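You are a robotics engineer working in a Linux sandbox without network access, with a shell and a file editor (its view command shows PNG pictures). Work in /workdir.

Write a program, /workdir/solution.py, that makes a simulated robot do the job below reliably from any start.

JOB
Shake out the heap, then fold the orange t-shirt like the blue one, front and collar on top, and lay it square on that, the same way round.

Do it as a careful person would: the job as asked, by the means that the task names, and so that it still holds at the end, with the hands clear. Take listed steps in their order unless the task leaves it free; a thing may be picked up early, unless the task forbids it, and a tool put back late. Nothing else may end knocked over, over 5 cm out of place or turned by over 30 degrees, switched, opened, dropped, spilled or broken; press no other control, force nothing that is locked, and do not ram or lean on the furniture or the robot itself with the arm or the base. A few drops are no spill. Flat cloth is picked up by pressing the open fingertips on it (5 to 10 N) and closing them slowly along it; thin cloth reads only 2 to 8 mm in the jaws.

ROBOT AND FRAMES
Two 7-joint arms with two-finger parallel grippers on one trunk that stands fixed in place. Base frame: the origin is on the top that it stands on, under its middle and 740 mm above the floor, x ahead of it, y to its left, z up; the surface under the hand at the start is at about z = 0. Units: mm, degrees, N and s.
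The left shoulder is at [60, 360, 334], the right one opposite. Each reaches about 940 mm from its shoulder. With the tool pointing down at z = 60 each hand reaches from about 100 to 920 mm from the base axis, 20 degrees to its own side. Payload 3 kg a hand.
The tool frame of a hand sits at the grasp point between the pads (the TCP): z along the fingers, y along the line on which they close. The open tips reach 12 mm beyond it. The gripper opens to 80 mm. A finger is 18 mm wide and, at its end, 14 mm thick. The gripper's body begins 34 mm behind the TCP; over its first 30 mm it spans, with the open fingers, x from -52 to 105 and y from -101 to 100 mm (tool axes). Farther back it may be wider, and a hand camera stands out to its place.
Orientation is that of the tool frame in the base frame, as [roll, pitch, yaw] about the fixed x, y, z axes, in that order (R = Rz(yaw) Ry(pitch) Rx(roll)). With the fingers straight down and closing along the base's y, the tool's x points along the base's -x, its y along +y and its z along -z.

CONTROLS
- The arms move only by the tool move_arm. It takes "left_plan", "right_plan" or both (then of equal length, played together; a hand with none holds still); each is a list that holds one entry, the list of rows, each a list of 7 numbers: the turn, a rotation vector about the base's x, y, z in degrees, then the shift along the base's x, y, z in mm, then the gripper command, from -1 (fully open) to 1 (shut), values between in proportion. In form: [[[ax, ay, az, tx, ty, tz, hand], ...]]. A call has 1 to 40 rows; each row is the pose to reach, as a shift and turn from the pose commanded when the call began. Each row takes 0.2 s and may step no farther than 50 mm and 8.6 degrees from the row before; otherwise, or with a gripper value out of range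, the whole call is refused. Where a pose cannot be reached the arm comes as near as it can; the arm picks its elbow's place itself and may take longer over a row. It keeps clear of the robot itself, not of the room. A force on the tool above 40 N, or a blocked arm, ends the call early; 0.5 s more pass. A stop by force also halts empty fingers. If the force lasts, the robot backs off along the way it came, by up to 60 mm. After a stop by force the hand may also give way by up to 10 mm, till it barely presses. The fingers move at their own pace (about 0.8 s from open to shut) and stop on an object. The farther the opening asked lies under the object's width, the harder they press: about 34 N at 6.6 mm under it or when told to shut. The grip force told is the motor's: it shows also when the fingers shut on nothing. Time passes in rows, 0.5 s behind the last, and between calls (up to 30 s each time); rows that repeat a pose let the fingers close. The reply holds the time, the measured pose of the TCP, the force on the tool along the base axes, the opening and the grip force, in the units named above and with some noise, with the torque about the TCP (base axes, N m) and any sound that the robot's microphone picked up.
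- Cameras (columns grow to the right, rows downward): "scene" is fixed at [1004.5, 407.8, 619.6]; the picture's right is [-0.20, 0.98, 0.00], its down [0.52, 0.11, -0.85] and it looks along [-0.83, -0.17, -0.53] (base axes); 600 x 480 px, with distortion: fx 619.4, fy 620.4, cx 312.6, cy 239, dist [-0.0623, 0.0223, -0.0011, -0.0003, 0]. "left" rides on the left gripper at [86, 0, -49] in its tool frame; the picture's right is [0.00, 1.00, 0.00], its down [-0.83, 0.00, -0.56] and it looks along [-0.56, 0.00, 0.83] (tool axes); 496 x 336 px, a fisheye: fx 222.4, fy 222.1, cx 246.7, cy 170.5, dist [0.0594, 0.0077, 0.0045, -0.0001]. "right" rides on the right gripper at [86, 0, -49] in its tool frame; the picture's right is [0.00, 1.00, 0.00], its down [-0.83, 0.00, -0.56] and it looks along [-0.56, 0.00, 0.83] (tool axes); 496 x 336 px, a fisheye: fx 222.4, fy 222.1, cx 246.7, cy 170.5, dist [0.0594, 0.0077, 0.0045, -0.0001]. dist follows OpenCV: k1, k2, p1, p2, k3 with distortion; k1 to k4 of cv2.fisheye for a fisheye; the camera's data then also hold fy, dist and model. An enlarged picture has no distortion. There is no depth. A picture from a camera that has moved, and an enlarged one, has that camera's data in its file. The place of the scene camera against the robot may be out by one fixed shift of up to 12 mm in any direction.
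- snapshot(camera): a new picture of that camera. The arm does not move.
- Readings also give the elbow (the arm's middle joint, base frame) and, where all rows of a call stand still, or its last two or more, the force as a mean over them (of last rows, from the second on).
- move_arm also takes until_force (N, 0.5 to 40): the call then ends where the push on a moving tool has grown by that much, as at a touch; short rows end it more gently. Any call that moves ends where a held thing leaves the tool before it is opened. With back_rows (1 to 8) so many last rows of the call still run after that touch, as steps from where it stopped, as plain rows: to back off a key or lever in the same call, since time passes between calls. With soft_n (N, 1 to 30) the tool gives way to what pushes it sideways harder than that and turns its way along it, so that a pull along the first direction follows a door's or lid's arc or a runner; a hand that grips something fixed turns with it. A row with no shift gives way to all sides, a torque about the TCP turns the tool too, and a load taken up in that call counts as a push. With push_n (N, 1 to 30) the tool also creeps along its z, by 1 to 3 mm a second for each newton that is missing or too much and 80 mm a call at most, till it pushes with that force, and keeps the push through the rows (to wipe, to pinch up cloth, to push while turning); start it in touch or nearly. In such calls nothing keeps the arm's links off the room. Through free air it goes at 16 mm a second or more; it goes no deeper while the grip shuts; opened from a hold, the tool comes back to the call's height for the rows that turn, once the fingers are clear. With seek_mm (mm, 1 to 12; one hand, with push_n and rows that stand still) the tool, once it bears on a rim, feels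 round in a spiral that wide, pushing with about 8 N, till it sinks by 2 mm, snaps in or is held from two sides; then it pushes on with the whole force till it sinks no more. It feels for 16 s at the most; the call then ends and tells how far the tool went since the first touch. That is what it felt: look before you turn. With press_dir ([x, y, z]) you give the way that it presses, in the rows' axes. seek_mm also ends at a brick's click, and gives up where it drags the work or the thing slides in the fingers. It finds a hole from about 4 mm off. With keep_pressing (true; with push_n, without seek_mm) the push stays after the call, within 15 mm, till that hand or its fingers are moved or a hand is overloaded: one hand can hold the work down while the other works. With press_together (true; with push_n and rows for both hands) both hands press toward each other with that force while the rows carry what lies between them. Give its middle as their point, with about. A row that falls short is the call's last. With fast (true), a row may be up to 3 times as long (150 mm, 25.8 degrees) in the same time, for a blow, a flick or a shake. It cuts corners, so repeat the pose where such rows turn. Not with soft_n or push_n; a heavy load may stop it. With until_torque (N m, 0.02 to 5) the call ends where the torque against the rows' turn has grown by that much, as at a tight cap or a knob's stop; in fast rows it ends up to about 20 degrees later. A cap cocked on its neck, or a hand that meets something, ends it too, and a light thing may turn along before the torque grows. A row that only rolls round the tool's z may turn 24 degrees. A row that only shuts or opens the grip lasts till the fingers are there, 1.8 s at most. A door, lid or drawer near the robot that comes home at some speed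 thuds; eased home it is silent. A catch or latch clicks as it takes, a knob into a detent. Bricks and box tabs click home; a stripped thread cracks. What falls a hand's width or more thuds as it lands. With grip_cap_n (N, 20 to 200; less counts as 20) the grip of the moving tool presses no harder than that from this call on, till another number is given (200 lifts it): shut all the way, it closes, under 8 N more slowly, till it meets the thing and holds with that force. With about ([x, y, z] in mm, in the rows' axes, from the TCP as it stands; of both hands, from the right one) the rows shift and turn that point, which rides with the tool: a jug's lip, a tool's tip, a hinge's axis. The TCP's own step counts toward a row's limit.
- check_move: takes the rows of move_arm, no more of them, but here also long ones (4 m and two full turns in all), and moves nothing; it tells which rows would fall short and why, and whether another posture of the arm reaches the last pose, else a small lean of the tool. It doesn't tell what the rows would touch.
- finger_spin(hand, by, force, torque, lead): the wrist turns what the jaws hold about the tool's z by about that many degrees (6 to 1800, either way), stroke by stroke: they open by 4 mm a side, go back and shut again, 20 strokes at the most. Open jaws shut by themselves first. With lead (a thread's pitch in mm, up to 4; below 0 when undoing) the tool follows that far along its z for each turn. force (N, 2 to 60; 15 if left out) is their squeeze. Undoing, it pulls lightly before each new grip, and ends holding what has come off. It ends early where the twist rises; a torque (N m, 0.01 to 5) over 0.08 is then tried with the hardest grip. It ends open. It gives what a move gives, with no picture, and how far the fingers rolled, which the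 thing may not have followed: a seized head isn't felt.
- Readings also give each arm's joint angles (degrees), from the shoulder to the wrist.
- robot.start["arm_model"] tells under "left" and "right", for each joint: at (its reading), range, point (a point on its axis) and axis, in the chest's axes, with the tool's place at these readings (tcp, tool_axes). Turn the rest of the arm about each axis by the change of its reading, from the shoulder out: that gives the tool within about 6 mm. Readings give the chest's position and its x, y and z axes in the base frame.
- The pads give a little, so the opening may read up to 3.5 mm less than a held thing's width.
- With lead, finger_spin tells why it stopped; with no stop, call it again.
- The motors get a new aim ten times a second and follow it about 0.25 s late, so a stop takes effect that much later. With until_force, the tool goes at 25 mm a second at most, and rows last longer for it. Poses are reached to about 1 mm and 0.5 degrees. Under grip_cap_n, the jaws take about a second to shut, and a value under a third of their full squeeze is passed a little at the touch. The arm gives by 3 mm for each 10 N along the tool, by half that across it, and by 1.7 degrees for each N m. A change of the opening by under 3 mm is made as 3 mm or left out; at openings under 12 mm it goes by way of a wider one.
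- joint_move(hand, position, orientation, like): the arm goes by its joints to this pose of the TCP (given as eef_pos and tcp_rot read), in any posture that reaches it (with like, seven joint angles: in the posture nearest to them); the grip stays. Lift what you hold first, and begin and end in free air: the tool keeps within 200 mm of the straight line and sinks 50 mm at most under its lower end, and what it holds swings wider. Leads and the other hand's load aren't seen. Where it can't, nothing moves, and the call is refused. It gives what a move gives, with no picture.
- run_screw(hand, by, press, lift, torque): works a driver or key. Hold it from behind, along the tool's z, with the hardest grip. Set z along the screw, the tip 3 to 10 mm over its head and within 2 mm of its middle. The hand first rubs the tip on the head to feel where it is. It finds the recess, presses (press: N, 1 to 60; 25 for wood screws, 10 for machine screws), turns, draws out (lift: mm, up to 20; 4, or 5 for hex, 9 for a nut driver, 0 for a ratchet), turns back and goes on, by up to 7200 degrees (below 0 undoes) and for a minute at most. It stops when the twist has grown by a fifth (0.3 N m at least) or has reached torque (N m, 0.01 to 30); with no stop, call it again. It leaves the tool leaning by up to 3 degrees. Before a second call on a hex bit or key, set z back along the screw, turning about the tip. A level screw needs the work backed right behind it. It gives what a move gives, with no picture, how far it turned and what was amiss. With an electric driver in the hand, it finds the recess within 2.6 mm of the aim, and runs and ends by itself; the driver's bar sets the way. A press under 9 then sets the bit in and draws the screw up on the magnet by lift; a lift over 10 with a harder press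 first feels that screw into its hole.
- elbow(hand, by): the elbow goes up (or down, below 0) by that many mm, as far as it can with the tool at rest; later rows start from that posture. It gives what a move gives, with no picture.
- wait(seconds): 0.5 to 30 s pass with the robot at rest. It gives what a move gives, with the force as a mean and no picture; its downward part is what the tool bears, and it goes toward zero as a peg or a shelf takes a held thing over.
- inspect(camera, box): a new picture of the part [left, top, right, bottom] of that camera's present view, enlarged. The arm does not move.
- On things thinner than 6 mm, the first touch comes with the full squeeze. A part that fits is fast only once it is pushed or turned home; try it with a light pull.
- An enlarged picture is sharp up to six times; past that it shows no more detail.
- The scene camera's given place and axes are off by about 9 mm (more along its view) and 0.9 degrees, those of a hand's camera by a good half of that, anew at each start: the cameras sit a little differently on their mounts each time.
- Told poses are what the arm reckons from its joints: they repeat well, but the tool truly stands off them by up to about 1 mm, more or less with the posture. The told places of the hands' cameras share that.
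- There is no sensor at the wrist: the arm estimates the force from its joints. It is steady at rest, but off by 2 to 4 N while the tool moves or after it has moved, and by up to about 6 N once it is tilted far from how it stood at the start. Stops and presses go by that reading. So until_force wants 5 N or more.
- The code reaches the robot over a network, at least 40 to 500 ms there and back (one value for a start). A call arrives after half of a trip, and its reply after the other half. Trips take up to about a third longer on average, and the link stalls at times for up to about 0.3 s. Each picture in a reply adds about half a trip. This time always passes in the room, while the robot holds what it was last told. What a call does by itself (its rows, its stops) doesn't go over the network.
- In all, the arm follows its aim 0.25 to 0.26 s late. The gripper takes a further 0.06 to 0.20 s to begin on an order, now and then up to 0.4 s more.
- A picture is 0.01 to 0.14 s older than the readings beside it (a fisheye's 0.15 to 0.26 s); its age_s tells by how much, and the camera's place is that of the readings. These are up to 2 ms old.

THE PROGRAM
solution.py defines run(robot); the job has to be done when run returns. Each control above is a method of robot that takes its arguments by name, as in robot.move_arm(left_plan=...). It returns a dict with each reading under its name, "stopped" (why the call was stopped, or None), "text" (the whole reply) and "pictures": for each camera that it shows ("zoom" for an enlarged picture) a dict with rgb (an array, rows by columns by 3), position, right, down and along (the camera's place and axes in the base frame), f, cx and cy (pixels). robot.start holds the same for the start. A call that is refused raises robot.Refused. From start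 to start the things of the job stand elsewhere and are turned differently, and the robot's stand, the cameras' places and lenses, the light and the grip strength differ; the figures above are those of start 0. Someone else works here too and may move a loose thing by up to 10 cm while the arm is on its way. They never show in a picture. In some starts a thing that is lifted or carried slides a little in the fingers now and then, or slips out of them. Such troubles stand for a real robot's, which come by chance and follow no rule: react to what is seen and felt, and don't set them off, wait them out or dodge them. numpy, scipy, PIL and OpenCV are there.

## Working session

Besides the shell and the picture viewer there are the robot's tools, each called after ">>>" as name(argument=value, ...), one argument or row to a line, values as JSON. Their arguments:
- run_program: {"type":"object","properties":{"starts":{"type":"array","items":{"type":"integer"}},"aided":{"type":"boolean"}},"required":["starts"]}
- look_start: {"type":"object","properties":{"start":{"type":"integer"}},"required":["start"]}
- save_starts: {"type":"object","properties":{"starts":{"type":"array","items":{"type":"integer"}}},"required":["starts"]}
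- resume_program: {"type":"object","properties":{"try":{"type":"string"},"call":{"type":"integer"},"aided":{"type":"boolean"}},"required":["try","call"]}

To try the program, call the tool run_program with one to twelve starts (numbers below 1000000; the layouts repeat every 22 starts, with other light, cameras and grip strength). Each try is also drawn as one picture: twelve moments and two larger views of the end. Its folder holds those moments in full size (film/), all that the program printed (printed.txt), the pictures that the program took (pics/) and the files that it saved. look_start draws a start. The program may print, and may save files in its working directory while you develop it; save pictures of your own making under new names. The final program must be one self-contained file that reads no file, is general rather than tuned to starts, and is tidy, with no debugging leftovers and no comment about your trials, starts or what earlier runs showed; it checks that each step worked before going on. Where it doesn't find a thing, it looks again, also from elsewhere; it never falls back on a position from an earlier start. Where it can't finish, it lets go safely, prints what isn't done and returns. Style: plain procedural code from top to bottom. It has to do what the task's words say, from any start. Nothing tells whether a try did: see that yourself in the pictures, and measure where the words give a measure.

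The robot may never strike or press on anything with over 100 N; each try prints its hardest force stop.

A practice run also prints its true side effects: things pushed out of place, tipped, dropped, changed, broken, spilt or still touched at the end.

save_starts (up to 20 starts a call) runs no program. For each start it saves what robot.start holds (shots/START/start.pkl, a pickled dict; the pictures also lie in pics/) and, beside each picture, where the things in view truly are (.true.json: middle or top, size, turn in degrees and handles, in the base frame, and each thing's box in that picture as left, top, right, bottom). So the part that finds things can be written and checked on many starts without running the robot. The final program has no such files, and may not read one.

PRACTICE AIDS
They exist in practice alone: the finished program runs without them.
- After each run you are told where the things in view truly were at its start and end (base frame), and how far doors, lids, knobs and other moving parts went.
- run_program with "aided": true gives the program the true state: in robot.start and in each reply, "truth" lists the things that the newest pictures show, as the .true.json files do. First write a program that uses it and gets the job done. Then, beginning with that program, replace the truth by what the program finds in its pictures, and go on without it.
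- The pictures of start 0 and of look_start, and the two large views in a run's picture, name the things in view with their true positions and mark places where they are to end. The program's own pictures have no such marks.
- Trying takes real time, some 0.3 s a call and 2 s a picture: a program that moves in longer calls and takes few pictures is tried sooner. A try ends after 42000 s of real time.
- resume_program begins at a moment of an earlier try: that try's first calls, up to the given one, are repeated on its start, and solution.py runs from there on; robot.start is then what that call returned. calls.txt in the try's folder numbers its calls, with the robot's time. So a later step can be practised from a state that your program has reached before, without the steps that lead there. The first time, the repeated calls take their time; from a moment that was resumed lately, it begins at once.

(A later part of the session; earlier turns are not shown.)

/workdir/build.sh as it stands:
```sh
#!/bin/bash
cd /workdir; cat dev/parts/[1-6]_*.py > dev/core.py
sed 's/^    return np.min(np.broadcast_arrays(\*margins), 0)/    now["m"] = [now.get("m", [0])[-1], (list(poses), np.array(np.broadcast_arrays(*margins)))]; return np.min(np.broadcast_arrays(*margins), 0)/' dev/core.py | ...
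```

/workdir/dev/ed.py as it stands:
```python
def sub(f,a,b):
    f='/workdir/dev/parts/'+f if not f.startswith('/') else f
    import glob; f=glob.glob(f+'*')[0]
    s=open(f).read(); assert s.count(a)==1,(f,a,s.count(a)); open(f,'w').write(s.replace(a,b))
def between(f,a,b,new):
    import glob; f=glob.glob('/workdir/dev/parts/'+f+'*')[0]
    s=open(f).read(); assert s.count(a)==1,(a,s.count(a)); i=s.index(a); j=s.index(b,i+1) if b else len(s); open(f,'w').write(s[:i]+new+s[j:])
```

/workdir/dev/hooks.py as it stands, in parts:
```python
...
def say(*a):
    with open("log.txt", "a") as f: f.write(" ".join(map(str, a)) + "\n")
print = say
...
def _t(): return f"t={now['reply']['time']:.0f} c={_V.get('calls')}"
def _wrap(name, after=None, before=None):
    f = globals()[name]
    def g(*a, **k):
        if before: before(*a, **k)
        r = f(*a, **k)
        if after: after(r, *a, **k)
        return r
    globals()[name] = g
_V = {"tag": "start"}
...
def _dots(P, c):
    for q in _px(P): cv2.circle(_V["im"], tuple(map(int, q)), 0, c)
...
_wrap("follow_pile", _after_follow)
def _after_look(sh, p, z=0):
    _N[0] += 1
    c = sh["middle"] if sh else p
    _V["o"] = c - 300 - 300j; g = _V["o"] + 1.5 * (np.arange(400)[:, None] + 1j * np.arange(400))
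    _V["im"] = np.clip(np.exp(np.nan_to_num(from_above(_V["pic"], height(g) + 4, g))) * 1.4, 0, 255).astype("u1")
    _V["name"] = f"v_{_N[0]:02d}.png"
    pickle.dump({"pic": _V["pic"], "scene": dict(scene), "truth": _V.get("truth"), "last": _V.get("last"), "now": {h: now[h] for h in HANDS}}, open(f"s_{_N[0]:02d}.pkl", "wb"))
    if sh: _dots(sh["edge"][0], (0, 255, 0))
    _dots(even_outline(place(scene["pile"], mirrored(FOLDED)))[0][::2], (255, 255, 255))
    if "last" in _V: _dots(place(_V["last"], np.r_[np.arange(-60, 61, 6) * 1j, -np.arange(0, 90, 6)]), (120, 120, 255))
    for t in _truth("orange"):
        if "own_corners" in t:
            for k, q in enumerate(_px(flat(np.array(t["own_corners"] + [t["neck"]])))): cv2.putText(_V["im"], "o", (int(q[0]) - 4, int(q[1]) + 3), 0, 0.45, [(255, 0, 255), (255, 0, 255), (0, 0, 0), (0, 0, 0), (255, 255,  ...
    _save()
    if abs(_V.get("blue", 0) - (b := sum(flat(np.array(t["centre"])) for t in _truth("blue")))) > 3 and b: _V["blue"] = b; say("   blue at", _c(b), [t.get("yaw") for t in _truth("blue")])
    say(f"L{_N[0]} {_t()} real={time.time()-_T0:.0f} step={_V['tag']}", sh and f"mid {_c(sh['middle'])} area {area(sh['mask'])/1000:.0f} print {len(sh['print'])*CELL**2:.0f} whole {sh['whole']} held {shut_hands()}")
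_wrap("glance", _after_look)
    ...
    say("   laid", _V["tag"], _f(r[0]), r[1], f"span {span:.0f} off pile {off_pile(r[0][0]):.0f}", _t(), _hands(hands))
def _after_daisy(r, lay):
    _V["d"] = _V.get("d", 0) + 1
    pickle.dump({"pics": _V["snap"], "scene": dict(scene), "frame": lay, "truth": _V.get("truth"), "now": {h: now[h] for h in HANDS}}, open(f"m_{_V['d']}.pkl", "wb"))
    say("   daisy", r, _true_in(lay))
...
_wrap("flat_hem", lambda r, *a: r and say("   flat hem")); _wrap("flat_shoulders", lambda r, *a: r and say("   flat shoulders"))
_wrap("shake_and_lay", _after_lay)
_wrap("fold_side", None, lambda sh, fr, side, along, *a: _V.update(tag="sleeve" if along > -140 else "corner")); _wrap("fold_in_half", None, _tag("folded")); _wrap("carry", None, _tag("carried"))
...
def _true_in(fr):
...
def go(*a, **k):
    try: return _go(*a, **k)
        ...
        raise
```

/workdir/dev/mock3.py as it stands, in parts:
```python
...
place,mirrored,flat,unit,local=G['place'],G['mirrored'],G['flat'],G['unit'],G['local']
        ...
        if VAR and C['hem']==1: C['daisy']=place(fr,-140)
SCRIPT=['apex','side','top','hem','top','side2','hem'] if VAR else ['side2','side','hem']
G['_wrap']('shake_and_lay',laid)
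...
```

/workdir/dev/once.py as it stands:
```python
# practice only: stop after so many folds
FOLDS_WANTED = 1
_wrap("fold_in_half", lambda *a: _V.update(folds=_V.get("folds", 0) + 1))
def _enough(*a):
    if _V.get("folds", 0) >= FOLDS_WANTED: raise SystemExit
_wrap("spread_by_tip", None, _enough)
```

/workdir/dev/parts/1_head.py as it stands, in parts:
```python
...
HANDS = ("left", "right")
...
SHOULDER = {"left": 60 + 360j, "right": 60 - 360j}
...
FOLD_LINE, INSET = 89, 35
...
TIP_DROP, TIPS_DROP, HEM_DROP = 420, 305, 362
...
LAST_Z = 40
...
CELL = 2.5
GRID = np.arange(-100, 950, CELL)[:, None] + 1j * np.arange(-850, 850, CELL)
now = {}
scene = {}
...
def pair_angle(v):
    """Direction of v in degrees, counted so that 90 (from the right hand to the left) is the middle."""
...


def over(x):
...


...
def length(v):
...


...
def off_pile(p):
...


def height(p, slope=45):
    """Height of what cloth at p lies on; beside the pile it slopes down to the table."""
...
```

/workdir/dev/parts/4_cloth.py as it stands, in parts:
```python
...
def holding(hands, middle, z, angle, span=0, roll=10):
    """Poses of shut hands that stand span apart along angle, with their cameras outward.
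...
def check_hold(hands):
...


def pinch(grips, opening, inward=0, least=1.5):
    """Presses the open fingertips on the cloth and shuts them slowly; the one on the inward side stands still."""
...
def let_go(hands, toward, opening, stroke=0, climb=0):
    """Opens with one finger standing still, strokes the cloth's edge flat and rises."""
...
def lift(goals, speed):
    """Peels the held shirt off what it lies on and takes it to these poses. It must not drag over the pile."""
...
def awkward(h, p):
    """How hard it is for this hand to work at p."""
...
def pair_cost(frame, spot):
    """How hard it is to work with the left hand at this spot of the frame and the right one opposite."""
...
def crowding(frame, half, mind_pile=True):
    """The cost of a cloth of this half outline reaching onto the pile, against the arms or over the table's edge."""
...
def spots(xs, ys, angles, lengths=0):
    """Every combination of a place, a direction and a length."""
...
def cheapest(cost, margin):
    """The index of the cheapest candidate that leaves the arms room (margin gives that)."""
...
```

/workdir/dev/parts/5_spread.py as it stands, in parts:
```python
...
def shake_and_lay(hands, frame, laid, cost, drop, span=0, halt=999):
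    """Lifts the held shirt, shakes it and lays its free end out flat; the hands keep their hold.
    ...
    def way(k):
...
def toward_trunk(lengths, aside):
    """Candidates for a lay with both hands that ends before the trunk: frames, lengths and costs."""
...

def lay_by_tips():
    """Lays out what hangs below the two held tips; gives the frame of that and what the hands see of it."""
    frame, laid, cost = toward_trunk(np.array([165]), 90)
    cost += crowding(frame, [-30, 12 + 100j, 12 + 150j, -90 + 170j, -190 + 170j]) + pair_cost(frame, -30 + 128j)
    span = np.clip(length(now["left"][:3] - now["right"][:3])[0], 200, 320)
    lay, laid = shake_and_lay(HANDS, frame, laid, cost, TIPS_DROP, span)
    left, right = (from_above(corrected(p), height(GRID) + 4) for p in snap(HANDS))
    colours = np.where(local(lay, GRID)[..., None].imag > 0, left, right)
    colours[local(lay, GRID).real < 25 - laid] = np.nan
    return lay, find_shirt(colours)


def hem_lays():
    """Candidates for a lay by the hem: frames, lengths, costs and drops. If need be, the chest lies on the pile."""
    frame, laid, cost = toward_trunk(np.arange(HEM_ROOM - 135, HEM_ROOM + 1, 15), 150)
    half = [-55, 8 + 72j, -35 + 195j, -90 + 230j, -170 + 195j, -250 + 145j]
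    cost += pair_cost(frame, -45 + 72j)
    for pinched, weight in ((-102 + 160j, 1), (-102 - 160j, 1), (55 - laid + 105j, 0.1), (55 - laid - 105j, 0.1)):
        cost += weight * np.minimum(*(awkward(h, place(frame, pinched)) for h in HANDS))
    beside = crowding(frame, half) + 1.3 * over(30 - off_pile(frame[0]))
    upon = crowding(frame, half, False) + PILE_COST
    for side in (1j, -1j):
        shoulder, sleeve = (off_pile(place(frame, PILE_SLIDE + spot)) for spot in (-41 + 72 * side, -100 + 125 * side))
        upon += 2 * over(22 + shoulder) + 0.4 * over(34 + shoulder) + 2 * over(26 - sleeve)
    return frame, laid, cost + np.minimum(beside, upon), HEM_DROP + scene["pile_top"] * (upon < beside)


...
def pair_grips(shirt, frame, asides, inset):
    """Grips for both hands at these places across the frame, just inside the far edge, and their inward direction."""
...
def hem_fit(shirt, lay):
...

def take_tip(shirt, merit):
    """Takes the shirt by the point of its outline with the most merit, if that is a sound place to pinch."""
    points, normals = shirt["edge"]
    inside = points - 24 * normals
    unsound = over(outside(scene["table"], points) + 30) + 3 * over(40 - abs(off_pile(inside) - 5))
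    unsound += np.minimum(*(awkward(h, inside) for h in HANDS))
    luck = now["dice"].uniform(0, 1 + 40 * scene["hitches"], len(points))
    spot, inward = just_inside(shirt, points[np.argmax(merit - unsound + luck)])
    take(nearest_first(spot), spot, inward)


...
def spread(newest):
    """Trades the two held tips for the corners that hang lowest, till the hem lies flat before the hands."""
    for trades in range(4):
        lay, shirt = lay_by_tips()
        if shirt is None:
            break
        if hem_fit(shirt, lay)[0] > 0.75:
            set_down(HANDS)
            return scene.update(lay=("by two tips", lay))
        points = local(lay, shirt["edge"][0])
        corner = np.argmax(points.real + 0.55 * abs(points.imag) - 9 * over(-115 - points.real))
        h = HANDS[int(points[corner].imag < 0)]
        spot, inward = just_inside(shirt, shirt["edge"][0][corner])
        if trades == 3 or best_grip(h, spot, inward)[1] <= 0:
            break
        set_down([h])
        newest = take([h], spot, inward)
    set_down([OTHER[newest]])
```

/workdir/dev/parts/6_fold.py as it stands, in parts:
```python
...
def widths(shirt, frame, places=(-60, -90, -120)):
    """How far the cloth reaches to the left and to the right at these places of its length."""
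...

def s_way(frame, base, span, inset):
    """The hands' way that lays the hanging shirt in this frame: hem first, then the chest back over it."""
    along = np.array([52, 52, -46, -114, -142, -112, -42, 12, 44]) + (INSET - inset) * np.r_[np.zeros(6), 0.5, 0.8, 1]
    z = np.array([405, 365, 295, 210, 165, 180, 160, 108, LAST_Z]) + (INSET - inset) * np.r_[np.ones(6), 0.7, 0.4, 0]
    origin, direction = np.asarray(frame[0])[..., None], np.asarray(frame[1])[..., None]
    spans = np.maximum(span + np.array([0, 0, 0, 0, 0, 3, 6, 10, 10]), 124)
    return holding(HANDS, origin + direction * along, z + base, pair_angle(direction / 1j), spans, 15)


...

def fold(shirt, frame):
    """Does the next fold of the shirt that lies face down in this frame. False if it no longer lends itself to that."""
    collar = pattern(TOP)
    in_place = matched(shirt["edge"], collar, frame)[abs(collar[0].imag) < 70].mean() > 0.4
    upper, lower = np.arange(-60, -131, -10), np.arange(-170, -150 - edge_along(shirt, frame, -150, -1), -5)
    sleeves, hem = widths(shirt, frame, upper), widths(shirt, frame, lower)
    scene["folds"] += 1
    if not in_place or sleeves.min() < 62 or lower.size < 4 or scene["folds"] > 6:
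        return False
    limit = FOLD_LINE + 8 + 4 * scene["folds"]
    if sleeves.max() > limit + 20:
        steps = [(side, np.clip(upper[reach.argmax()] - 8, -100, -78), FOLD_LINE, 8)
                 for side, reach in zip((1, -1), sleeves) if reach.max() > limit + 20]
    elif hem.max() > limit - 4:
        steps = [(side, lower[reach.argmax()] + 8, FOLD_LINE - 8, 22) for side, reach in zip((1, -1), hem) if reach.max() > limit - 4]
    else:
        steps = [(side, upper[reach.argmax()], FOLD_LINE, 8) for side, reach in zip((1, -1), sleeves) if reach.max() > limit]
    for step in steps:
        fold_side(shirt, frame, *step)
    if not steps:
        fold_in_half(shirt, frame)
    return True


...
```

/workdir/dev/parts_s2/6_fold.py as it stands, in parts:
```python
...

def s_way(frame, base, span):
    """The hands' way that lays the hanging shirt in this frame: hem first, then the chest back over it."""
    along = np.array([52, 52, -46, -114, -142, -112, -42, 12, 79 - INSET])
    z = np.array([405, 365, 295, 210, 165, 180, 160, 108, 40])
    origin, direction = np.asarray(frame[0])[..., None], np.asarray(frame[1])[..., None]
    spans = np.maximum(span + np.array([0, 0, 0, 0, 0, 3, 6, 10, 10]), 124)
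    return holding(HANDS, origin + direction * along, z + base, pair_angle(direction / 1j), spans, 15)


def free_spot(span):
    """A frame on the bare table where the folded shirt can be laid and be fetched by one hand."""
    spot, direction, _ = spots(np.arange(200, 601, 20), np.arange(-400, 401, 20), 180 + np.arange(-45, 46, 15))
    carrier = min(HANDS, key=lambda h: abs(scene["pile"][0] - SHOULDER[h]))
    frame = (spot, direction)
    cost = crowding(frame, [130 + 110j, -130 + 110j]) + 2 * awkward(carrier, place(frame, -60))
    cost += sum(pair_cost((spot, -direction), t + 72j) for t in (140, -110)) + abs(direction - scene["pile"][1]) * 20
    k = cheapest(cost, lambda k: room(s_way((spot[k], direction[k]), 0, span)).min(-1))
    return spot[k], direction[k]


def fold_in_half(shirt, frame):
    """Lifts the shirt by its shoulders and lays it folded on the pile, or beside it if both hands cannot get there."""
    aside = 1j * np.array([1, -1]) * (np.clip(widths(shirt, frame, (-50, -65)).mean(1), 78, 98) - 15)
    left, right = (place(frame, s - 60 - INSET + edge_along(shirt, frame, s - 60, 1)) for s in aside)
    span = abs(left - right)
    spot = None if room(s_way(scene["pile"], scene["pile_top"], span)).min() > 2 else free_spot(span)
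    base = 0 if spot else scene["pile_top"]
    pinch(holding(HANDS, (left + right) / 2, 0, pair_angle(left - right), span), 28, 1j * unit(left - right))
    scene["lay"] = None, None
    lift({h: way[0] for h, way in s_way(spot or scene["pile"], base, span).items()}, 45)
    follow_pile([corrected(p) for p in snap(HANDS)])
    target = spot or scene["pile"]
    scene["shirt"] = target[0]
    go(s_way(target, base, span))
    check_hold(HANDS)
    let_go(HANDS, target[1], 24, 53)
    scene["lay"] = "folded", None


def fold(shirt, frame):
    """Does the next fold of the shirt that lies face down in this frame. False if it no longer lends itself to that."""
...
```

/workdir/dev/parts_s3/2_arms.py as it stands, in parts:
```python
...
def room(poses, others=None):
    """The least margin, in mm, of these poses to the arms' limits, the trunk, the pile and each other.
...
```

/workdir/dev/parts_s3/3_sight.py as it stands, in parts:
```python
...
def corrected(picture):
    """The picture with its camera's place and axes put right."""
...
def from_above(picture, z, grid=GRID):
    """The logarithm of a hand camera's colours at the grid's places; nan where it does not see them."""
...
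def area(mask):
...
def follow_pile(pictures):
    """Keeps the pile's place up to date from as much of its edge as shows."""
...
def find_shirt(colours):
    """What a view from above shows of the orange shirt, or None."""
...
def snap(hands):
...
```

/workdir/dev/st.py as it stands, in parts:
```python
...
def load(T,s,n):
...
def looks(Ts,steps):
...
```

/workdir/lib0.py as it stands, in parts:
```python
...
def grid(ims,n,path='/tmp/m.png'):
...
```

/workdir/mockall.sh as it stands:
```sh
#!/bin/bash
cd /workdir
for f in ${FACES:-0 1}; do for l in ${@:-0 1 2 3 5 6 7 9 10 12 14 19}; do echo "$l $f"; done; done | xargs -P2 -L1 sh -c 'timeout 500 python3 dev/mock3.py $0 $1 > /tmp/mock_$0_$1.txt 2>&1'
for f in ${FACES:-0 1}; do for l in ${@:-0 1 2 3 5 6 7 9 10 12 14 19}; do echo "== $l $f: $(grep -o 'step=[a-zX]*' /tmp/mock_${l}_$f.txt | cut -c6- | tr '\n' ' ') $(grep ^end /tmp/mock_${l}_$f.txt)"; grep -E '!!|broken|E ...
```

```bash
cd /workdir && cat > /tmp/e2.py <<'EOF'
exec(open('/workdir/dev/ed.py').read())
between('6_','def s_way(','def fold(shirt, frame):','''def s_way(frame, base, span):
    """The hands' way that lays the hanging shirt in this frame: hem first, then the chest back over it."""
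    along = np.array([52, 52, -46, -114, -142, -112, -42, 12, 44])
    z = np.array([405, 365, 295, 210, 165, 180, 160, 108, LAST_Z])
    origin, direction = np.asarray(frame[0])[..., None], np.asarray(frame[1])[..., None]
    spans = np.maximum(span + np.array([0, 0, 0, 0, 0, 3, 6, 10, 10]), 124)
    return holding(HANDS, origin + direction * along, z + base, pair_angle(direction / 1j), spans, 15)


def free_spot(span):
    """A frame on the bare table where the folded shirt can be laid and be fetched by one hand."""
    spot, direction, _ = spots(np.arange(200, 601, 20), np.arange(-400, 401, 20), 180 + np.arange(-45, 46, 15))
    carrier = min(HANDS, key=lambda h: abs(scene["pile"][0] - SHOULDER[h]))
    frame = (spot, direction)
    cost = crowding(frame, [130 + 110j, -130 + 110j]) + 2 * awkward(carrier, place(frame, -60))
    cost += sum(pair_cost((spot, -direction), t + 72j) for t in (140, -110)) + abs(direction - scene["pile"][1]) * 20
    k = cheapest(cost, lambda k: room(s_way((spot[k], direction[k]), 0, span)).min(-1))
    return spot[k], direction[k]


def fold_in_half(shirt, frame):
    """Lifts the shirt by its shoulders and lays it folded on the pile, or beside it if both hands cannot get there."""
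    asides = []
    for side, width in zip((1, -1), np.clip(widths(shirt, frame, (-50, -65)).mean(1), 78, 98)):
        tried = np.arange(width - 15, 60, -2)
        brink = over(21 - abs(off_pile(place(frame, -41 + 1j * side * tried)) - 5))
        asides.append(side * tried[np.argmax(tried - 5 * brink)])
    grips, inward = pair_grips(shirt, frame, asides, INSET)
    span = abs(flat(grips["left"] - grips["right"]))
    spot = None if room(s_way(scene["pile"], scene["pile_top"], span)).min() > 2 else free_spot(span)
    base = 0 if spot else scene["pile_top"]
    pinch(grips, 28, inward)
    scene["lay"] = None, None
    lift({h: way[0] for h, way in s_way(spot or scene["pile"], base, span).items()}, 45)
    follow_pile([corrected(p) for p in snap(HANDS)])
    target = spot or scene["pile"]
    scene["shirt"] = target[0]
    go(s_way(target, base, span))
    check_hold(HANDS)
    let_go(HANDS, target[1], 24, 18 + INSET)
    scene["lay"] = "folded", None


''')
H='/workdir/dev/hooks.py'
s=open(H).read()
i=s.index('def _after_daisy'); j=s.index('_wrap("shake_and_lay"')
s=s[:i]+'''def _after_tips(r):
    lay, sh = r
    _N[0] += 1
    _V["o"] = place(lay, -70) - 300 - 300j; g = _V["o"] + 1.5 * (np.arange(400)[:, None] + 1j * np.arange(400))
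    a, b = (from_above(corrected(p), height(g) + 4, g) for p in _V["snap"])
    _V["im"] = np.clip(np.exp(np.nan_to_num(np.where(local(lay, g)[..., None].imag > 0, a, b))) * 1.4, 0, 255).astype("u1")
    _V["name"] = f"v_{_N[0]:02d}.png"
    pickle.dump({"pics": _V["snap"], "scene": dict(scene), "frame": lay, "truth": _V.get("truth"), "now": {h: now[h] for h in HANDS}}, open(f"m_{_N[0]:02d}.pkl", "wb"))
    _marks(sh)
    say(f"L{_N[0]} {_t()} real={time.time()-_T0:.0f} step=held", sh and f"area {area(sh['mask'])/1000:.0f} print {len(sh['print'])*CELL**2:.0f}", _true_in(lay))
_wrap("snap", lambda r, hs: _V.update(snap=r))
_wrap("flat_hem", lambda r, *a: r and say("   flat hem")); _wrap("take_sleeve", None, lambda sh, fr, c: say("   sleeve, crosswise", c))
'''+s[j:]+'_wrap("lay_by_tips", _after_tips)\n'
i=s.index('    if sh: _dots(sh["edge"][0]'); j=s.index('    say(f"L{_N[0]} {_t()} real={time.time()-_T0:.0f} step={_V')
body=s[i:j]
s=s[:i]+'    _marks(sh)\n'+s[j:]
s=s.replace('def _after_look(sh','def _marks(sh):\n'+body+'def _after_look(sh')
open(H,'w').write(s)
sub('/workdir/dev/once.py','spread_by_tip','take_tip')
M='/workdir/dev/mock3.py'
sub(M,"SCRIPT=['apex','side','top','hem','top','side2','hem'] if VAR else ['side2','side','hem']","SCRIPT=['apex','side','top','hem','side2','hem'] if VAR else ['side2','side','hem']")
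EOF
python3 /tmp/e2.py && ./build.sh && time ./mockall.sh 2>&1 | cut -c1-220
```

```text
1258 dev/core.py
== 0 0: start line held tips hem sleeve corner folded  end t=203 c=113 real=10
== 1 0: start line held tips hem sleeve corner folded carried  end t=219 c=120 real=11
== 2 0: start line held tips hem sleeve corner folded carried  end t=217 c=120 real=10
== 3 0: start line held held held tips hem sleeve corner folded  end t=250 c=139 real=11
!! call 118 gap 4 pole 119  row 11/20 ['left', 'right'] L10[312.  52. 663.] R9[321. -60. 644.] q3 [2, -8]
== 5 0: start line held tips hem sleeve corner folded  end t=206 c=114 real=10
== 6 0: start line held tips hem sleeve corner folded  end t=206 c=114 real=10
== 7 0: start line held held held tips hem sleeve corner folded  end t=245 c=137 real=11
== 9 0: start line held held held tips hem sleeve corner folded  end t=249 c=139 real=11
== 10 0: start line held tips hem sleeve corner folded carried  end t=222 c=122 real=11
== 12 0: start line held line held line held line held line held line held line held line held line held line held line held line held line held line held line held line held line held line held line held  end t=728 c=38
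== 14 0: start line held tips hem sleeve corner folded  end t=206 c=114 real=10
== 19 0: start line held tips hem sleeve corner folded  end t=203 c=113 real=10
== 0 1: start line held held tips hem line held held tips hem sleeve corner folded  end t=328 c=181 real=13
== 1 1: start line held held tips hem line held held tips hem sleeve corner folded carried  end t=344 c=188 real=14
!! call 52 gap 4 pole 153  row 2/10 ['right'] L10[406.  70. 393.] R1[435.  -0. 445.] q3 [0, 1]
== 2 1: start line held held tips hem line held held tips hem sleeve corner folded carried  end t=346 c=189 real=14
== 3 1: start line held held held held tips hem line held held tips hem sleeve corner folded  end t=377 c=208 real=14
!! call 38 gap 3 pole 84  row 0/2 ['right'] L10[231.  83. 356.] R9[234. -30. 355.] q3 [26, 5]
!! call 181 gap 4 pole 119  row 11/20 ['left', 'right'] L10[312.  52. 663.] R9[321. -60. 644.] q3 [2, -8]
== 5 1: start line held held tips hem line held held tips hem sleeve corner folded  end t=328 c=181 real=13
!! call 52 gap -0 pole 134  row 2/10 ['right'] L10[397. 109. 393.] R1[408.  39. 444.] q3 [0, 1]
== 6 1: start line held held tips line held held tips hem line held tips hem sleeve corner folded  end t=379 c=209 real=15
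== 7 1: start line held held tips hem line held held tips hem sleeve corner folded  end t=329 c=181 real=14
!! call 52 gap 4 pole 96  row 2/10 ['right'] L10[305. 114. 393.] R2[302.  38. 446.] q3 [0, 2]
== 9 1: start line held line held held held tips hem line held held tips hem sleeve corner folded  end t=388 c=214 real=15
== 10 1: start line held held tips hem line held held tips hem sleeve corner folded carried  end t=347 c=190 real=14
== 12 1: start line held line held line held line held line held line held line held line held line held line held line held line held line held line held line held line held line held line held line held  end t=728 c=38
== 14 1: start line held held tips hem line held held tips hem sleeve corner folded  end t=328 c=181 real=13
== 19 1: start line held held tips hem line held held tips hem sleeve corner folded  end t=328 c=181 real=13
real	2m48.969s
user	5m12.461s
sys	0m12.792s
```

```bash
cd /workdir && head -20 /tmp/mock_12_0.txt | cut -c1-220; grep -B6 -A3 '!!' /tmp/mock_6_1.txt | cut -c1-220 | head -30; grep -B6 -A3 '!!' /tmp/mock_3_1.txt | cut -c1-220 | head -12; cat dev/dry.py | head -70; python3 - <<'EOF'
import sys; sys.path.insert(0,'/workdir')
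from lib0 import *
import glob
grid([np.array(Image.open(f).convert('RGB')) for f in sorted(glob.glob('/tmp/mock/12_0/v_0[1-4].png'))+sorted(glob.glob('/tmp/mock/3_0/v_0[2-5].png'))],4)
EOF
```

```text
survey t=18 c=15 (277.41195182912975+290.6816632583504j) ('(415,56)@-127', 41, [546.0, 257.0, 257.0, 428.0], [[3.9, 4.6, -0.9, 0.0, 0.0, -0.0], [8.0, -3.7, -2.4, 0.3, 0.0, -0.5]])
   pile (415,56)@-127 []
L1 t=24 c=19 real=4 step=start mid (283,289) area 26 print 0 whole True held []
   pinch t=33 c=23 l[364, 288, 14, -30, 0, 0] op 5 [z15.4 F0 [z14.4 F0
   laid line (295,-134)@-60 270 span 0 off pile 130 t=43 c=26 l[160, 100, 150, -60, 13, -5] op 5
L2 t=45 c=29 real=5 step=line mid (229,-24) area 33 print 0 whole True held ['left']
   pinch t=54 c=33 r[312, -165, 14, 90, 0, 0] op 5 [z15.4 F0 [z14.4 F0
   laid tips (331,10)@38 165 span 320 off pile -7 t=63 c=36 l[122, 12, 140, -52, 24, -11] op 5 r[278, -192, 140, 128, 12, 3] op 5
L3 t=63 c=39 real=6 step=held area 21 print 0 []
   fit 70 0.52 (428,-105)@41
   laid line (230,41)@105 270 span 0 off pile 80 t=79 c=45 r[300, -220, 150, 105, 10, 2] op 5
L4 t=82 c=48 real=6 step=line mid (265,-81) area 33 print 0 whole False held ['right']
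   pinch t=91 c=52 l[221, 75, 14, -90, 0, 0] op 5 [z15.4 F0 [z14.4 F0
   laid tips (331,10)@38 165 span 320 off pile -7 t=100 c=55 l[122, 12, 140, -52, 24, -11] op 5 r[278, -192, 140, 128, 12, 3] op 5
L5 t=100 c=58 real=7 step=held area 20 print 0 []
   fit 70 0.56 (348,-18)@35
   laid line (295,-134)@-60 270 span 0 off pile 130 t=116 c=64 l[160, 100, 150, -60, 13, -5] op 5
L6 t=118 c=67 real=7 step=line mid (229,-24) area 33 print 0 whole True held ['left']
   pinch t=127 c=71 r[312, -165, 14, 90, 0, 0] op 5 [z15.4 F0 [z14.4 F0
   laid tips (331,10)@38 165 span 320 off pile -7 t=136 c=74 l[122, 12, 140, -52, 24, -11] op 5 r[278, -192, 140, 128, 12, 3] op 5
   laid line (176,26)@-128 270 span 0 off pile 108 t=42 c=26 l[340, 240, 150, -128, 4, -1] op 5
L2 t=45 c=29 real=5 step=line mid (244,119) area 31 print 0 whole False held ['left']
   pinch t=56 c=34 r[155, -2, 18, 45, 17, 17] op 5 [z19.0 F0 [z18.0 F0
   laid tips (290,0)@0 165 span 320 off pile -1 t=64 c=37 l[125, 128, 140, -90, 26, -11] op 5 r[125, -128, 140, 90, 26, 11] op 5
L3 t=64 c=40 real=6 step=held area 14 print 0 []
   fit 70 0.44 (150,141)@44
!! call 38 gap 3 pole 84  row 0/2 ['right'] L10[231.  83. 356.] R9[234. -30. 355.] q3 [26, 5]
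   pinch t=77 c=46 r[234, -30, 14, 165, 0, 0] op 5 [z15.4 F0 [z14.4 F0
   laid tips (290,0)@0 165 span 229 off pile -1 t=85 c=49 l[125, 115, 140, -90, 22, -9] op 5 r[125, -115, 140, 90, 22, 9] op 5
L4 t=85 c=52 real=6 step=held area 44 print 0 []
--
   release t=323 c=180 r[154, 52, 30, 0, 18, 8] op 5
# dry run of solution.py (an experiment) with a robot that only follows; reports IK trouble
import sys,os,pickle,json,numpy as np,shutil
from scipy.spatial.transform import Rotation as Rot
sys.path.insert(0,'/workdir/dev'); import kin
class Refused(Exception): pass
class Dry:
    Refused=Refused
    def __init__(s,i,say):
        s.start=pickle.load(open(f'/workdir/shots/{i}/start.pkl','rb')); s.say=say
        s.r=dict(s.start); s.r['pictures']={}; s.q={h:s.start[h+'_joint angles'] for h in ('left','right')}; s.n=0
    def gaps(s,Q,n,bad=''):
        g=gp=999
        for i in range(n):
            sp=[kin.spheres(h,Q[h][i] if h in Q else s.q[h]) for h in ('left','right')]
            if kin.gap(*sp)<g:
                D=np.linalg.norm(sp[0][:,None,:3]-sp[1][None,:,:3],axis=2)-sp[0][:,None,3]-sp[1][None,:,3]; a,b=np.unravel_index(D.argmin(),D.shape)
                info=f"row {i}/{n} {list(Q)} L{a}{sp[0][a,:3].round()} R{b}{sp[1][b,:3].round()} q3 {[int((Q[h][i] if h in Q else s.q[h])[2]) for h in ('left','right')]}"
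            g=min(g,kin.gap(*sp)); gp=min(gp,kin.gap(sp[0],kin.POLE),kin.gap(sp[1],kin.POLE))
        if bad or g<5 or gp<10: s.say(f'!! call {s.n} gap {g:.0f} pole {gp:.0f}',bad,info)
    def move_arm(s,left_plan=None,right_plan=None,fast=False,**kw):
        n=None; Q={}; s.n+=1; bad=''
        assert not(fast and 'push_n' in kw)
        for h,p in (('left',left_plan),('right',right_plan)):
            if p is None: continue
            json.dumps([p,fast,kw])
            a=np.array(p[0]); assert 1<=len(a)<=40 and a.shape[1]==7 and n in (None,len(a)); n=len(a)
            assert np.abs(a[:,6]).max()<=1,a[:,6]
            b=np.vstack([np.zeros(7),a]); k=3 if fast else 1
            assert np.linalg.norm(np.diff(b[:,3:6],axis=0),axis=1).max()<=50*k,'step'
            R=Rot.from_rotvec(b[:,:3],degrees=True)
            assert np.degrees((R[1:]*R[:-1].inv()).magnitude()).max()<=8.6*k,'turn'
            Q[h]=[]; R0=Rot.from_euler('xyz',s.r[h+'_tcp_rot'],degrees=True)
            for i in range(n):
                s.q[h],e,ea,mg=kin.ik(h,np.array(s.r[h+'_eef_pos'])+a[i,3:6],(R[i+1]*R0).as_matrix(),s.q[h],9); Q[h].append(s.q[h])
                if e>3 or ea>2: bad=f' REACH {h} row {i} {np.round(np.array(s.r[h+"_eef_pos"])+a[i,3:6])} e={e:.0f} {ea:.0f} q={np.round(s.q[h])}'
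            s.r[h+'_eef_pos']=[round(float(v),1) for v in np.array(s.r[h+'_eef_pos'])+a[-1,3:6]]
            s.r[h+'_tcp_rot']=list((R[-1]*R0).as_euler('xyz',degrees=True))
            s.r[h+'_opening']=max(4,40*(1-a[-1,6])); s.r[h+'_joint angles']=list(s.q[h])
        s.gaps(Q,n,bad)
        s.r['time']=round(s.r['time']+.2*n+.7,1); s.r['stopped']=None
        return dict(s.r)
    def joint_move(s,hand,position,orientation,like):
        json.dumps([position,orientation,like]); s.n+=1
        q,e,ea,mg=kin.ik(hand,np.array(position),Rot.from_euler('xyz',orientation,degrees=True).as_matrix(),like,30)
        s.gaps({hand:np.linspace(s.q[hand],q,10)},10,f' JM REACH {hand} {np.round(position)} {e:.0f} {ea:.0f} {np.round(q)}' if e>3 or ea>2 else '')
        s.q[hand]=q; s.r[hand+'_eef_pos']=[round(v,1) for v in position]; s.r[hand+'_tcp_rot']=orientation; s.r[hand+'_joint angles']=list(q)
        s.r['time']=round(s.r['time']+2.4,1); s.r['stopped']=None
        return dict(s.r)
    def elbow(s,hand,by): return dict(s.r)
    def wait(s,seconds): s.r['time']+=seconds+.3; return dict(s.r)
    def snapshot(s,camera): return {'pictures':{camera:s.start['pictures'][camera]}}
    def inspect(s,camera,box): return {'pictures':{'zoom':s.start['pictures'][camera]}}
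if __name__=='__main__':
    d='/tmp/mock/dry'; shutil.rmtree(d,ignore_errors=True); os.makedirs(d); os.chdir(d); os.environ['MOCKDIR']=d
    G={}; exec(compile(open('/workdir/solution.py').read(),'solution.py','exec'),G)
    G['run'](Dry(int(sys.argv[1]) if len(sys.argv)>1 else 10,G['say']))
    for l in open('log.txt'):
        if not l.startswith(('down','pinched')): print(l.rstrip()[:150])
```

View /tmp/m.png

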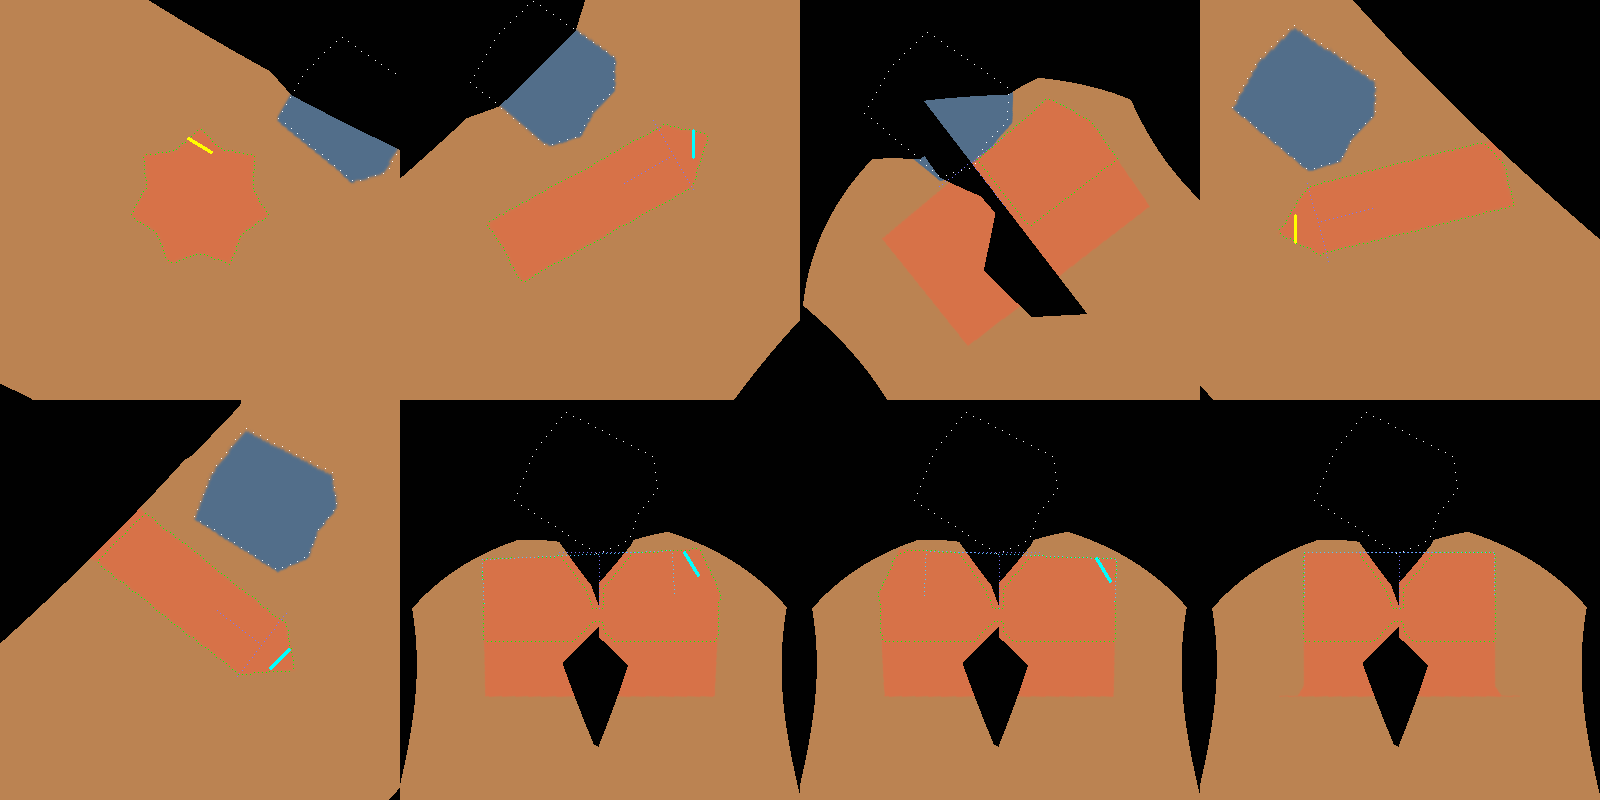

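```bash
cd /workdir && cat > dev/t40.py <<'EOF'
exec(open('/workdir/dev/st.py').read())
R=[]
for T,s,n,st,_ in looks(['032','038','039'],['tips']):
    d=load(T,s,n)
    if d['P'] is None or not d['shirt']: continue
    q=local(d['last'],d['shirt']['edge'][0]); P=local(d['last'],d['P'])
    k=np.argmax(q.real+.55*abs(q.imag)); j=np.argmin(abs(P-q[k]))
    R.append((q.real.max(),q[k].real,abs(q[k].imag),j,abs(P-q[k]).min(),hem_fit(d['shirt'],d['last'])[0]))
R=np.array(R); np.save('/tmp/t40.npy',R)
for name,m in (('hem flat',R[:,5]>.8),('other',R[:,5]<=.8)):
    r=R[m]; print(name,len(r),'max t',np.percentile(r[:,0],[5,15,30,50,70,90]).round(),'corner t',np.percentile(r[:,1],[5,15,30,50,70,90]).round(),'|s|',np.percentile(r[:,2],[5,15,30,50,70,90]).round(),'which',np.bincount(r[r[:,4]<45,3].astype(int)))
EOF
time python3 dev/t40.py
```

```text
hem flat 70 max t [-19.  11.  14.  16.  21.  33.] corner t [-43. -16.   6.  11.  16.  29.] |s| [ 75.  94. 128. 136. 143. 176.] which [46 19  0  3]
other 156 max t [-66. -40. -18.   5.  24.  38.] corner t [-96. -70. -27.  -1.  15.  33.] |s| [ 33.  63.  91. 115. 134. 167.] which [26 10 43 46  3]
real	0m29.870s
user	0m28.100s
sys	0m2.355s
```

```bash
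cd /workdir && cat > /tmp/e3.py <<'EOF'
exec(open('/workdir/dev/ed.py').read())
between('5_','def lay_by_tips():','def hem_lays():','''def look_ahead(lay, laid):
    """What the two hands that hold the shirt see of its laid end, each on its side; the strip between is filled in."""
    q = local(lay, GRID)
    grid = place(lay, q.real + 1j * np.copysign(np.maximum(abs(q.imag), 45), q.imag))
    left, right = (from_above(corrected(p), height(grid) + 4, grid) for p in snap(HANDS))
    colours = np.where(q.imag[..., None] > 0, left, right)
    colours[q.real < 25 - laid] = np.nan
    return find_shirt(colours)


def lay_by_tips():
    """Lays out what hangs below the two held tips; gives the frame of that and what the hands see of it."""
    frame, laid, cost = toward_trunk(np.array([150]), 90)
    cost += crowding(frame, [-20, 16 + 100j, 16 + 150j, -90 + 170j, -190 + 170j]) + pair_cost(frame, -30 + 128j)
    cost += 2 * abs(np.angle(frame[1], deg=True)) + abs(frame[0].imag) / 2
    span = np.clip(length(now["left"][:3] - now["right"][:3])[0], 200, 320)
    lay, laid = shake_and_lay(HANDS, frame, laid, cost, TIPS_DROP, span)
    return lay, look_ahead(lay, laid)


''')
sub('5_','9 * over(-115 - points.real)','9 * over(-105 - points.real)')
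EOF
python3 /tmp/e3.py && ./build.sh && FACES=0 ./mockall.sh 3 12 9 0 2>&1 | cut -c1-220; grep -h 'laid tips' /tmp/mock_{3,12,9,0}_0.txt | cut -c1-170 | awk '!a[$3]++'; python3 - <<'EOF'
import sys; sys.path.insert(0,'/workdir')
from lib0 import *
import glob
grid([np.array(Image.open(f).convert('RGB')) for L in (12,3,9,0) for f in sorted(glob.glob(f'/tmp/mock/{L}_0/v_0[34].png'))],4)
EOF
```

```text
1266 dev/core.py
== 3 0: start line held tips hem sleeve corner folded  end t=209 c=115 real=10
!! call 96 gap 4 pole 119  row 11/20 ['left', 'right'] L10[312.  52. 663.] R9[321. -60. 644.] q3 [2, -8]
== 12 0: start line held held held held line held held held held line held held held held line held held held held line held held held held line held held held held line held held held held  end t=708 c=407 real=24
== 9 0: start line held tips hem sleeve corner folded  end t=208 c=115 real=10
!! call 48 gap 83 pole 137  REACH left row 0 [259. 171.  90.] e=20 4 q=[ 97. -17. -66. 170. -39.  31. -18.] row 4/10 ['left', 'right'] L9[353. 119. 603.] R9[329. -77. 624
== 0 0: start line held tips hem sleeve corner folded  end t=203 c=113 real=10
   laid tips (290,0)@0 150 span 320 off pile -1 t=64 c=37 l[140, 128, 155, -90, 22, -9] op 5 r[140, -128, 155, 90, 22, 9] op 5
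   laid tips (305,15)@0 150 span 320 off pile 20 t=64 c=37 l[155, 143, 155, -90, 24, -9] op 5 r[155, -113, 155, 90, 17, 7] op 5
   laid tips (425,0)@0 150 span 320 off pile 5 t=62 c=36 l[275, 128, 155, -90, 0, 0] op 5 r[275, -128, 155, 90, 0, 0] op 5
```

View /tmp/m.png

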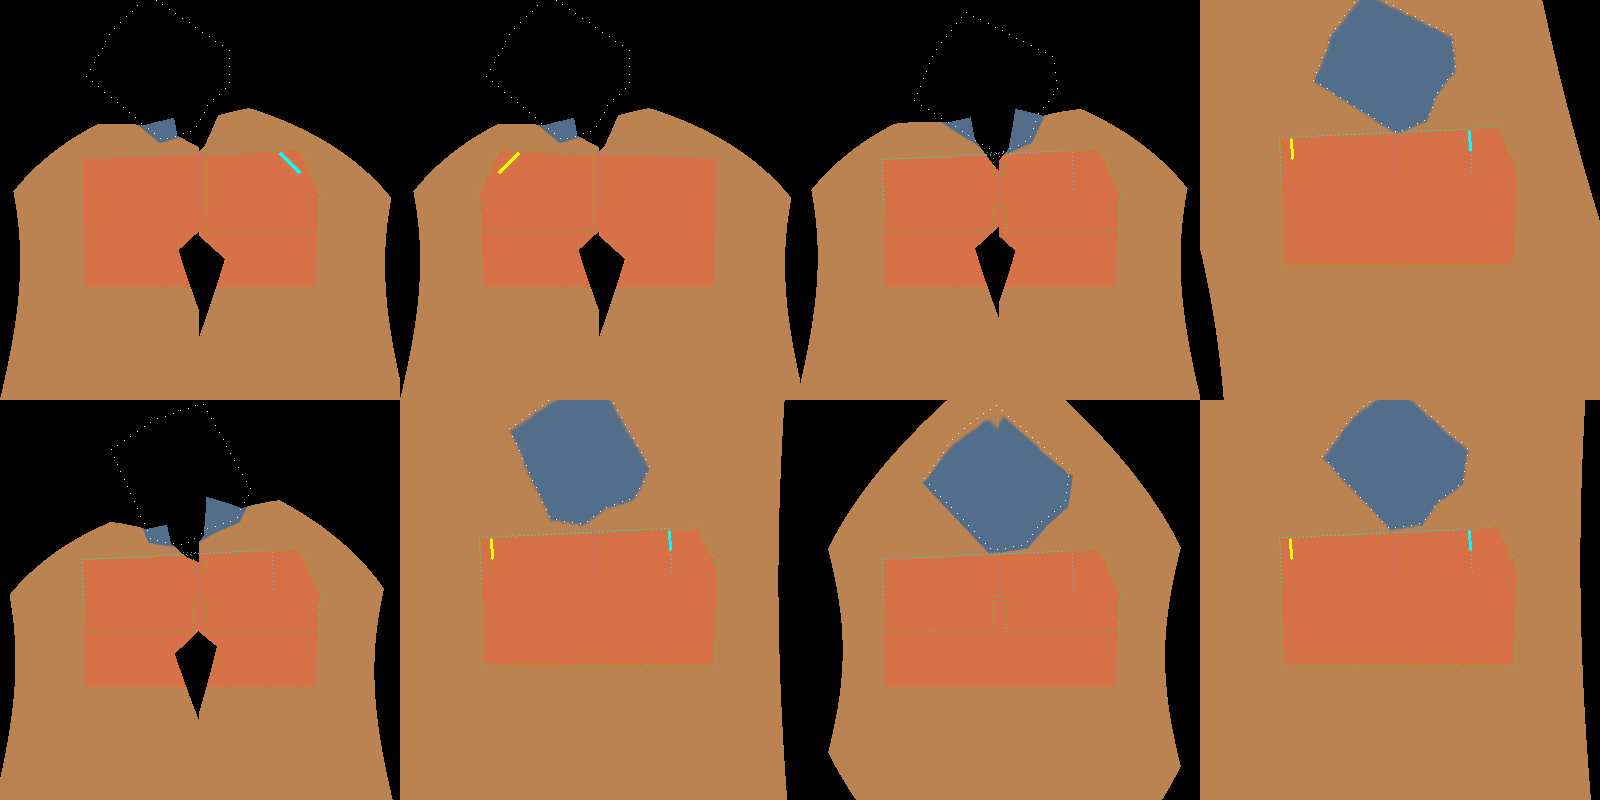

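```bash
cd /workdir && sed -n 7,30p /tmp/mock_12_0.txt | cut -c1-200; grep -B5 -A3 '!!' /tmp/mock_9_0.txt | cut -c1-220; sed -n 1,38p dev/kin.py
```

```text
   pinch t=54 c=33 r[312, -165, 14, 90, 0, 0] op 5 [z15.4 F0 [z14.4 F0
   laid tips (290,0)@0 150 span 320 off pile 34 t=62 c=36 l[140, 128, 155, -90, 22, -9] op 5 r[140, -128, 155, 90, 22, 9] op 5
L3 t=62 c=39 real=6 step=held area 20 print 0 []
   fit 70 0.52 (295,-150)@2
   pinch t=74 c=45 r[275, -136, 14, 135, 0, 0] op 5 [z15.4 F0 [z14.4 F0
   laid tips (290,0)@0 150 span 320 off pile 34 t=82 c=48 l[140, 128, 155, -90, 22, -9] op 5 r[140, -128, 155, 90, 22, 9] op 5
L4 t=82 c=51 real=6 step=held area 20 print 0 []
   fit 70 0.51 (295,150)@-3
   pinch t=95 c=57 l[275, 135, 14, -135, 0, 0] op 5 [z15.4 F0 [z14.4 F0
   laid tips (290,0)@0 150 span 320 off pile 34 t=103 c=60 l[140, 128, 155, -90, 22, -9] op 5 r[140, -128, 155, 90, 22, 9] op 5
L5 t=103 c=63 real=7 step=held area 16 print 0 []
   fit 70 0.48 (291,152)@-0
   pinch t=115 c=69 l[273, 125, 14, -120, 0, 0] op 5 [z15.4 F0 [z14.4 F0
   laid tips (290,0)@0 150 span 318 off pile 34 t=123 c=72 l[140, 128, 155, -90, 22, -9] op 5 r[140, -128, 155, 90, 22, 9] op 5
L6 t=123 c=75 real=7 step=held area 16 print 0 []
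   fit 70 0.48 (291,152)@-0
   laid line (295,-134)@-60 270 span 0 off pile 130 t=139 c=81 l[160, 100, 150, -60, 13, -5] op 5
L7 t=142 c=84 real=8 step=line mid (229,-24) area 33 print 0 whole True held ['left']
   pinch t=151 c=88 r[312, -165, 14, 90, 0, 0] op 5 [z15.4 F0 [z14.4 F0
   laid tips (290,0)@0 150 span 320 off pile 34 t=158 c=91 l[140, 128, 155, -90, 22, -9] op 5 r[140, -128, 155, 90, 22, 9] op 5
L8 t=158 c=94 real=8 step=held area 16 print 0 []
   fit 70 0.48 (291,152)@-0
   pinch t=171 c=100 l[273, 125, 14, -120, 0, 0] op 5 [z15.4 F0 [z14.4 F0
   laid tips (290,0)@0 150 span 318 off pile 34 t=179 c=103 l[140, 128, 155, -90, 22, -9] op 5 r[140, -128, 155, 90, 22, 9] op 5
   fit 70 0.81 (302,49)@3
L4 t=75 c=47 real=6 step=tips mid (203,13) area 70 print 0 whole True held []
   fit 70 0.84 (303,50)@3
   flat hem
   pinch t=90 c=54 l[264, 174, 14, -87, 0, -5] op 5 r[278, -93, 14, 93, 0, 0] op 5 [z15.5 F0 [z14.5 F0 [z15.4 F0 [z14.4 F0
!! call 48 gap 83 pole 137  REACH left row 0 [259. 171.  90.] e=20 4 q=[ 97. -17. -66. 170. -39.  31. -18.] row 4/10 ['left', 'right'] L9[353. 119. 603.] R9[329. -77. 624.] q3 [-36, 6]
   laid hem (465,45)@0 325 span 256 off pile -50 t=99 c=57 l[245, 173, 183, -90, 15, -4] op 5 r[245, -83, 183, 90, 0, 0] op 5
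   release t=101 c=58 l[154, 173, 30, -90, 15, -19] op 5 r[154, -83, 22, 90, 3, 2] op 5
L5 t=108 c=63 real=7 step=hem mid (295,45) area 103 print 0 whole True held []
import numpy as np, pickle
from scipy.spatial.transform import Rotation as Rot
AM=pickle.load(open('/workdir/shots/0/start.pkl','rb'))['arm_model']
def rodr(a,t):
    K=np.array([[0,-a[2],a[1]],[a[2],0,-a[0]],[-a[1],a[0],0]]); return np.eye(3)+np.sin(t)*K+(1-np.cos(t))*K@K
def fk(h,q):
    m=AM[h]; R=np.eye(3); p=np.array([0,0,334.]); P=[];A=[]
    for j in range(7):
        a=np.array(m['axis'][j]);a=a/np.linalg.norm(a); c=np.array(m['point'][j])
        P.append(R@c+p);A.append(R@a)
        r=rodr(a,np.radians(q[j]-m['at'][j])); p=p+R@(c-r@c); R=R@r
    return R@np.array(m['tcp'])+p, R@np.array(m['tool_axes']).T, np.array(P), np.array(A)
def ik(h,x,R,q,it=30):
    q=np.array(q,float); rg=np.array(AM[h]['range']); mid=rg.mean(1); half=(rg[:,1]-rg[:,0])/2
    for k in range(it):
        t,M,P,A=fk(h,q)
        e=np.r_[(x-t)/300,Rot.from_matrix(R@M.T).as_rotvec()]
        J=np.vstack([np.cross(A,t-P).T/300,A.T])
        s=(q-mid)/half
        w=np.where(np.abs(s)>.995,.02,1)
        Jw=J*w; Ji=Jw.T@np.linalg.inv(Jw@Jw.T+1e-4*np.eye(6))
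        g=-.15*s**5*3; g[6]=0; g[2]-=.05*s[2]
        g=g*(k<it-4)
        d=w*(Ji@e)+(np.eye(7)-np.linalg.pinv(J,1e-2)@J)@g
        d=d/max(1,np.abs(d).max()/.3)
        q=np.clip(q+np.degrees(d),rg[:,0],rg[:,1])
    t,M,P,A=fk(h,q)
    return q,np.linalg.norm(x-t),np.degrees(Rot.from_matrix(R@M.T).magnitude()),np.min(np.minimum(q-rg[:,0],rg[:,1]-q))
HB=np.array([[0,y,z,r] for y in (-70,-35,0,35,70) for z,r in((-68,36),)]+[[86,0,-52,27],[50,0,-70,20],[0,0,-120,50],[0,0,-165,52],[0,0,-207,58],[0,0,-245,52],[0,0,-15,12],[0,30,-15,20],[0,-30,-15,20]],float)
def spheres(h,q):
    t,M,P,A=fk(h,q)
    s=[np.c_[t+HB[:,:3]@M.T,HB[:,3]]]
    for a,b,r in((P[3],P[4],66),(P[1],P[2],68)):
        s.append(np.c_[a+(b-a)*np.linspace(0,1,7)[:,None],np.full(7,r)])
    s.append([[*P[0][:2],z,78] for z in (60,150,240)])
    return np.vstack(s)
def gap(a,b): return (np.linalg.norm(a[:,None,:3]-b[None,:,:3],axis=2)-a[:,None,3]-b[None,:,3]).min()
POLE=np.array([[0,0,z,55 if z<130 else 25] for z in range(30,900,30)],float)
```

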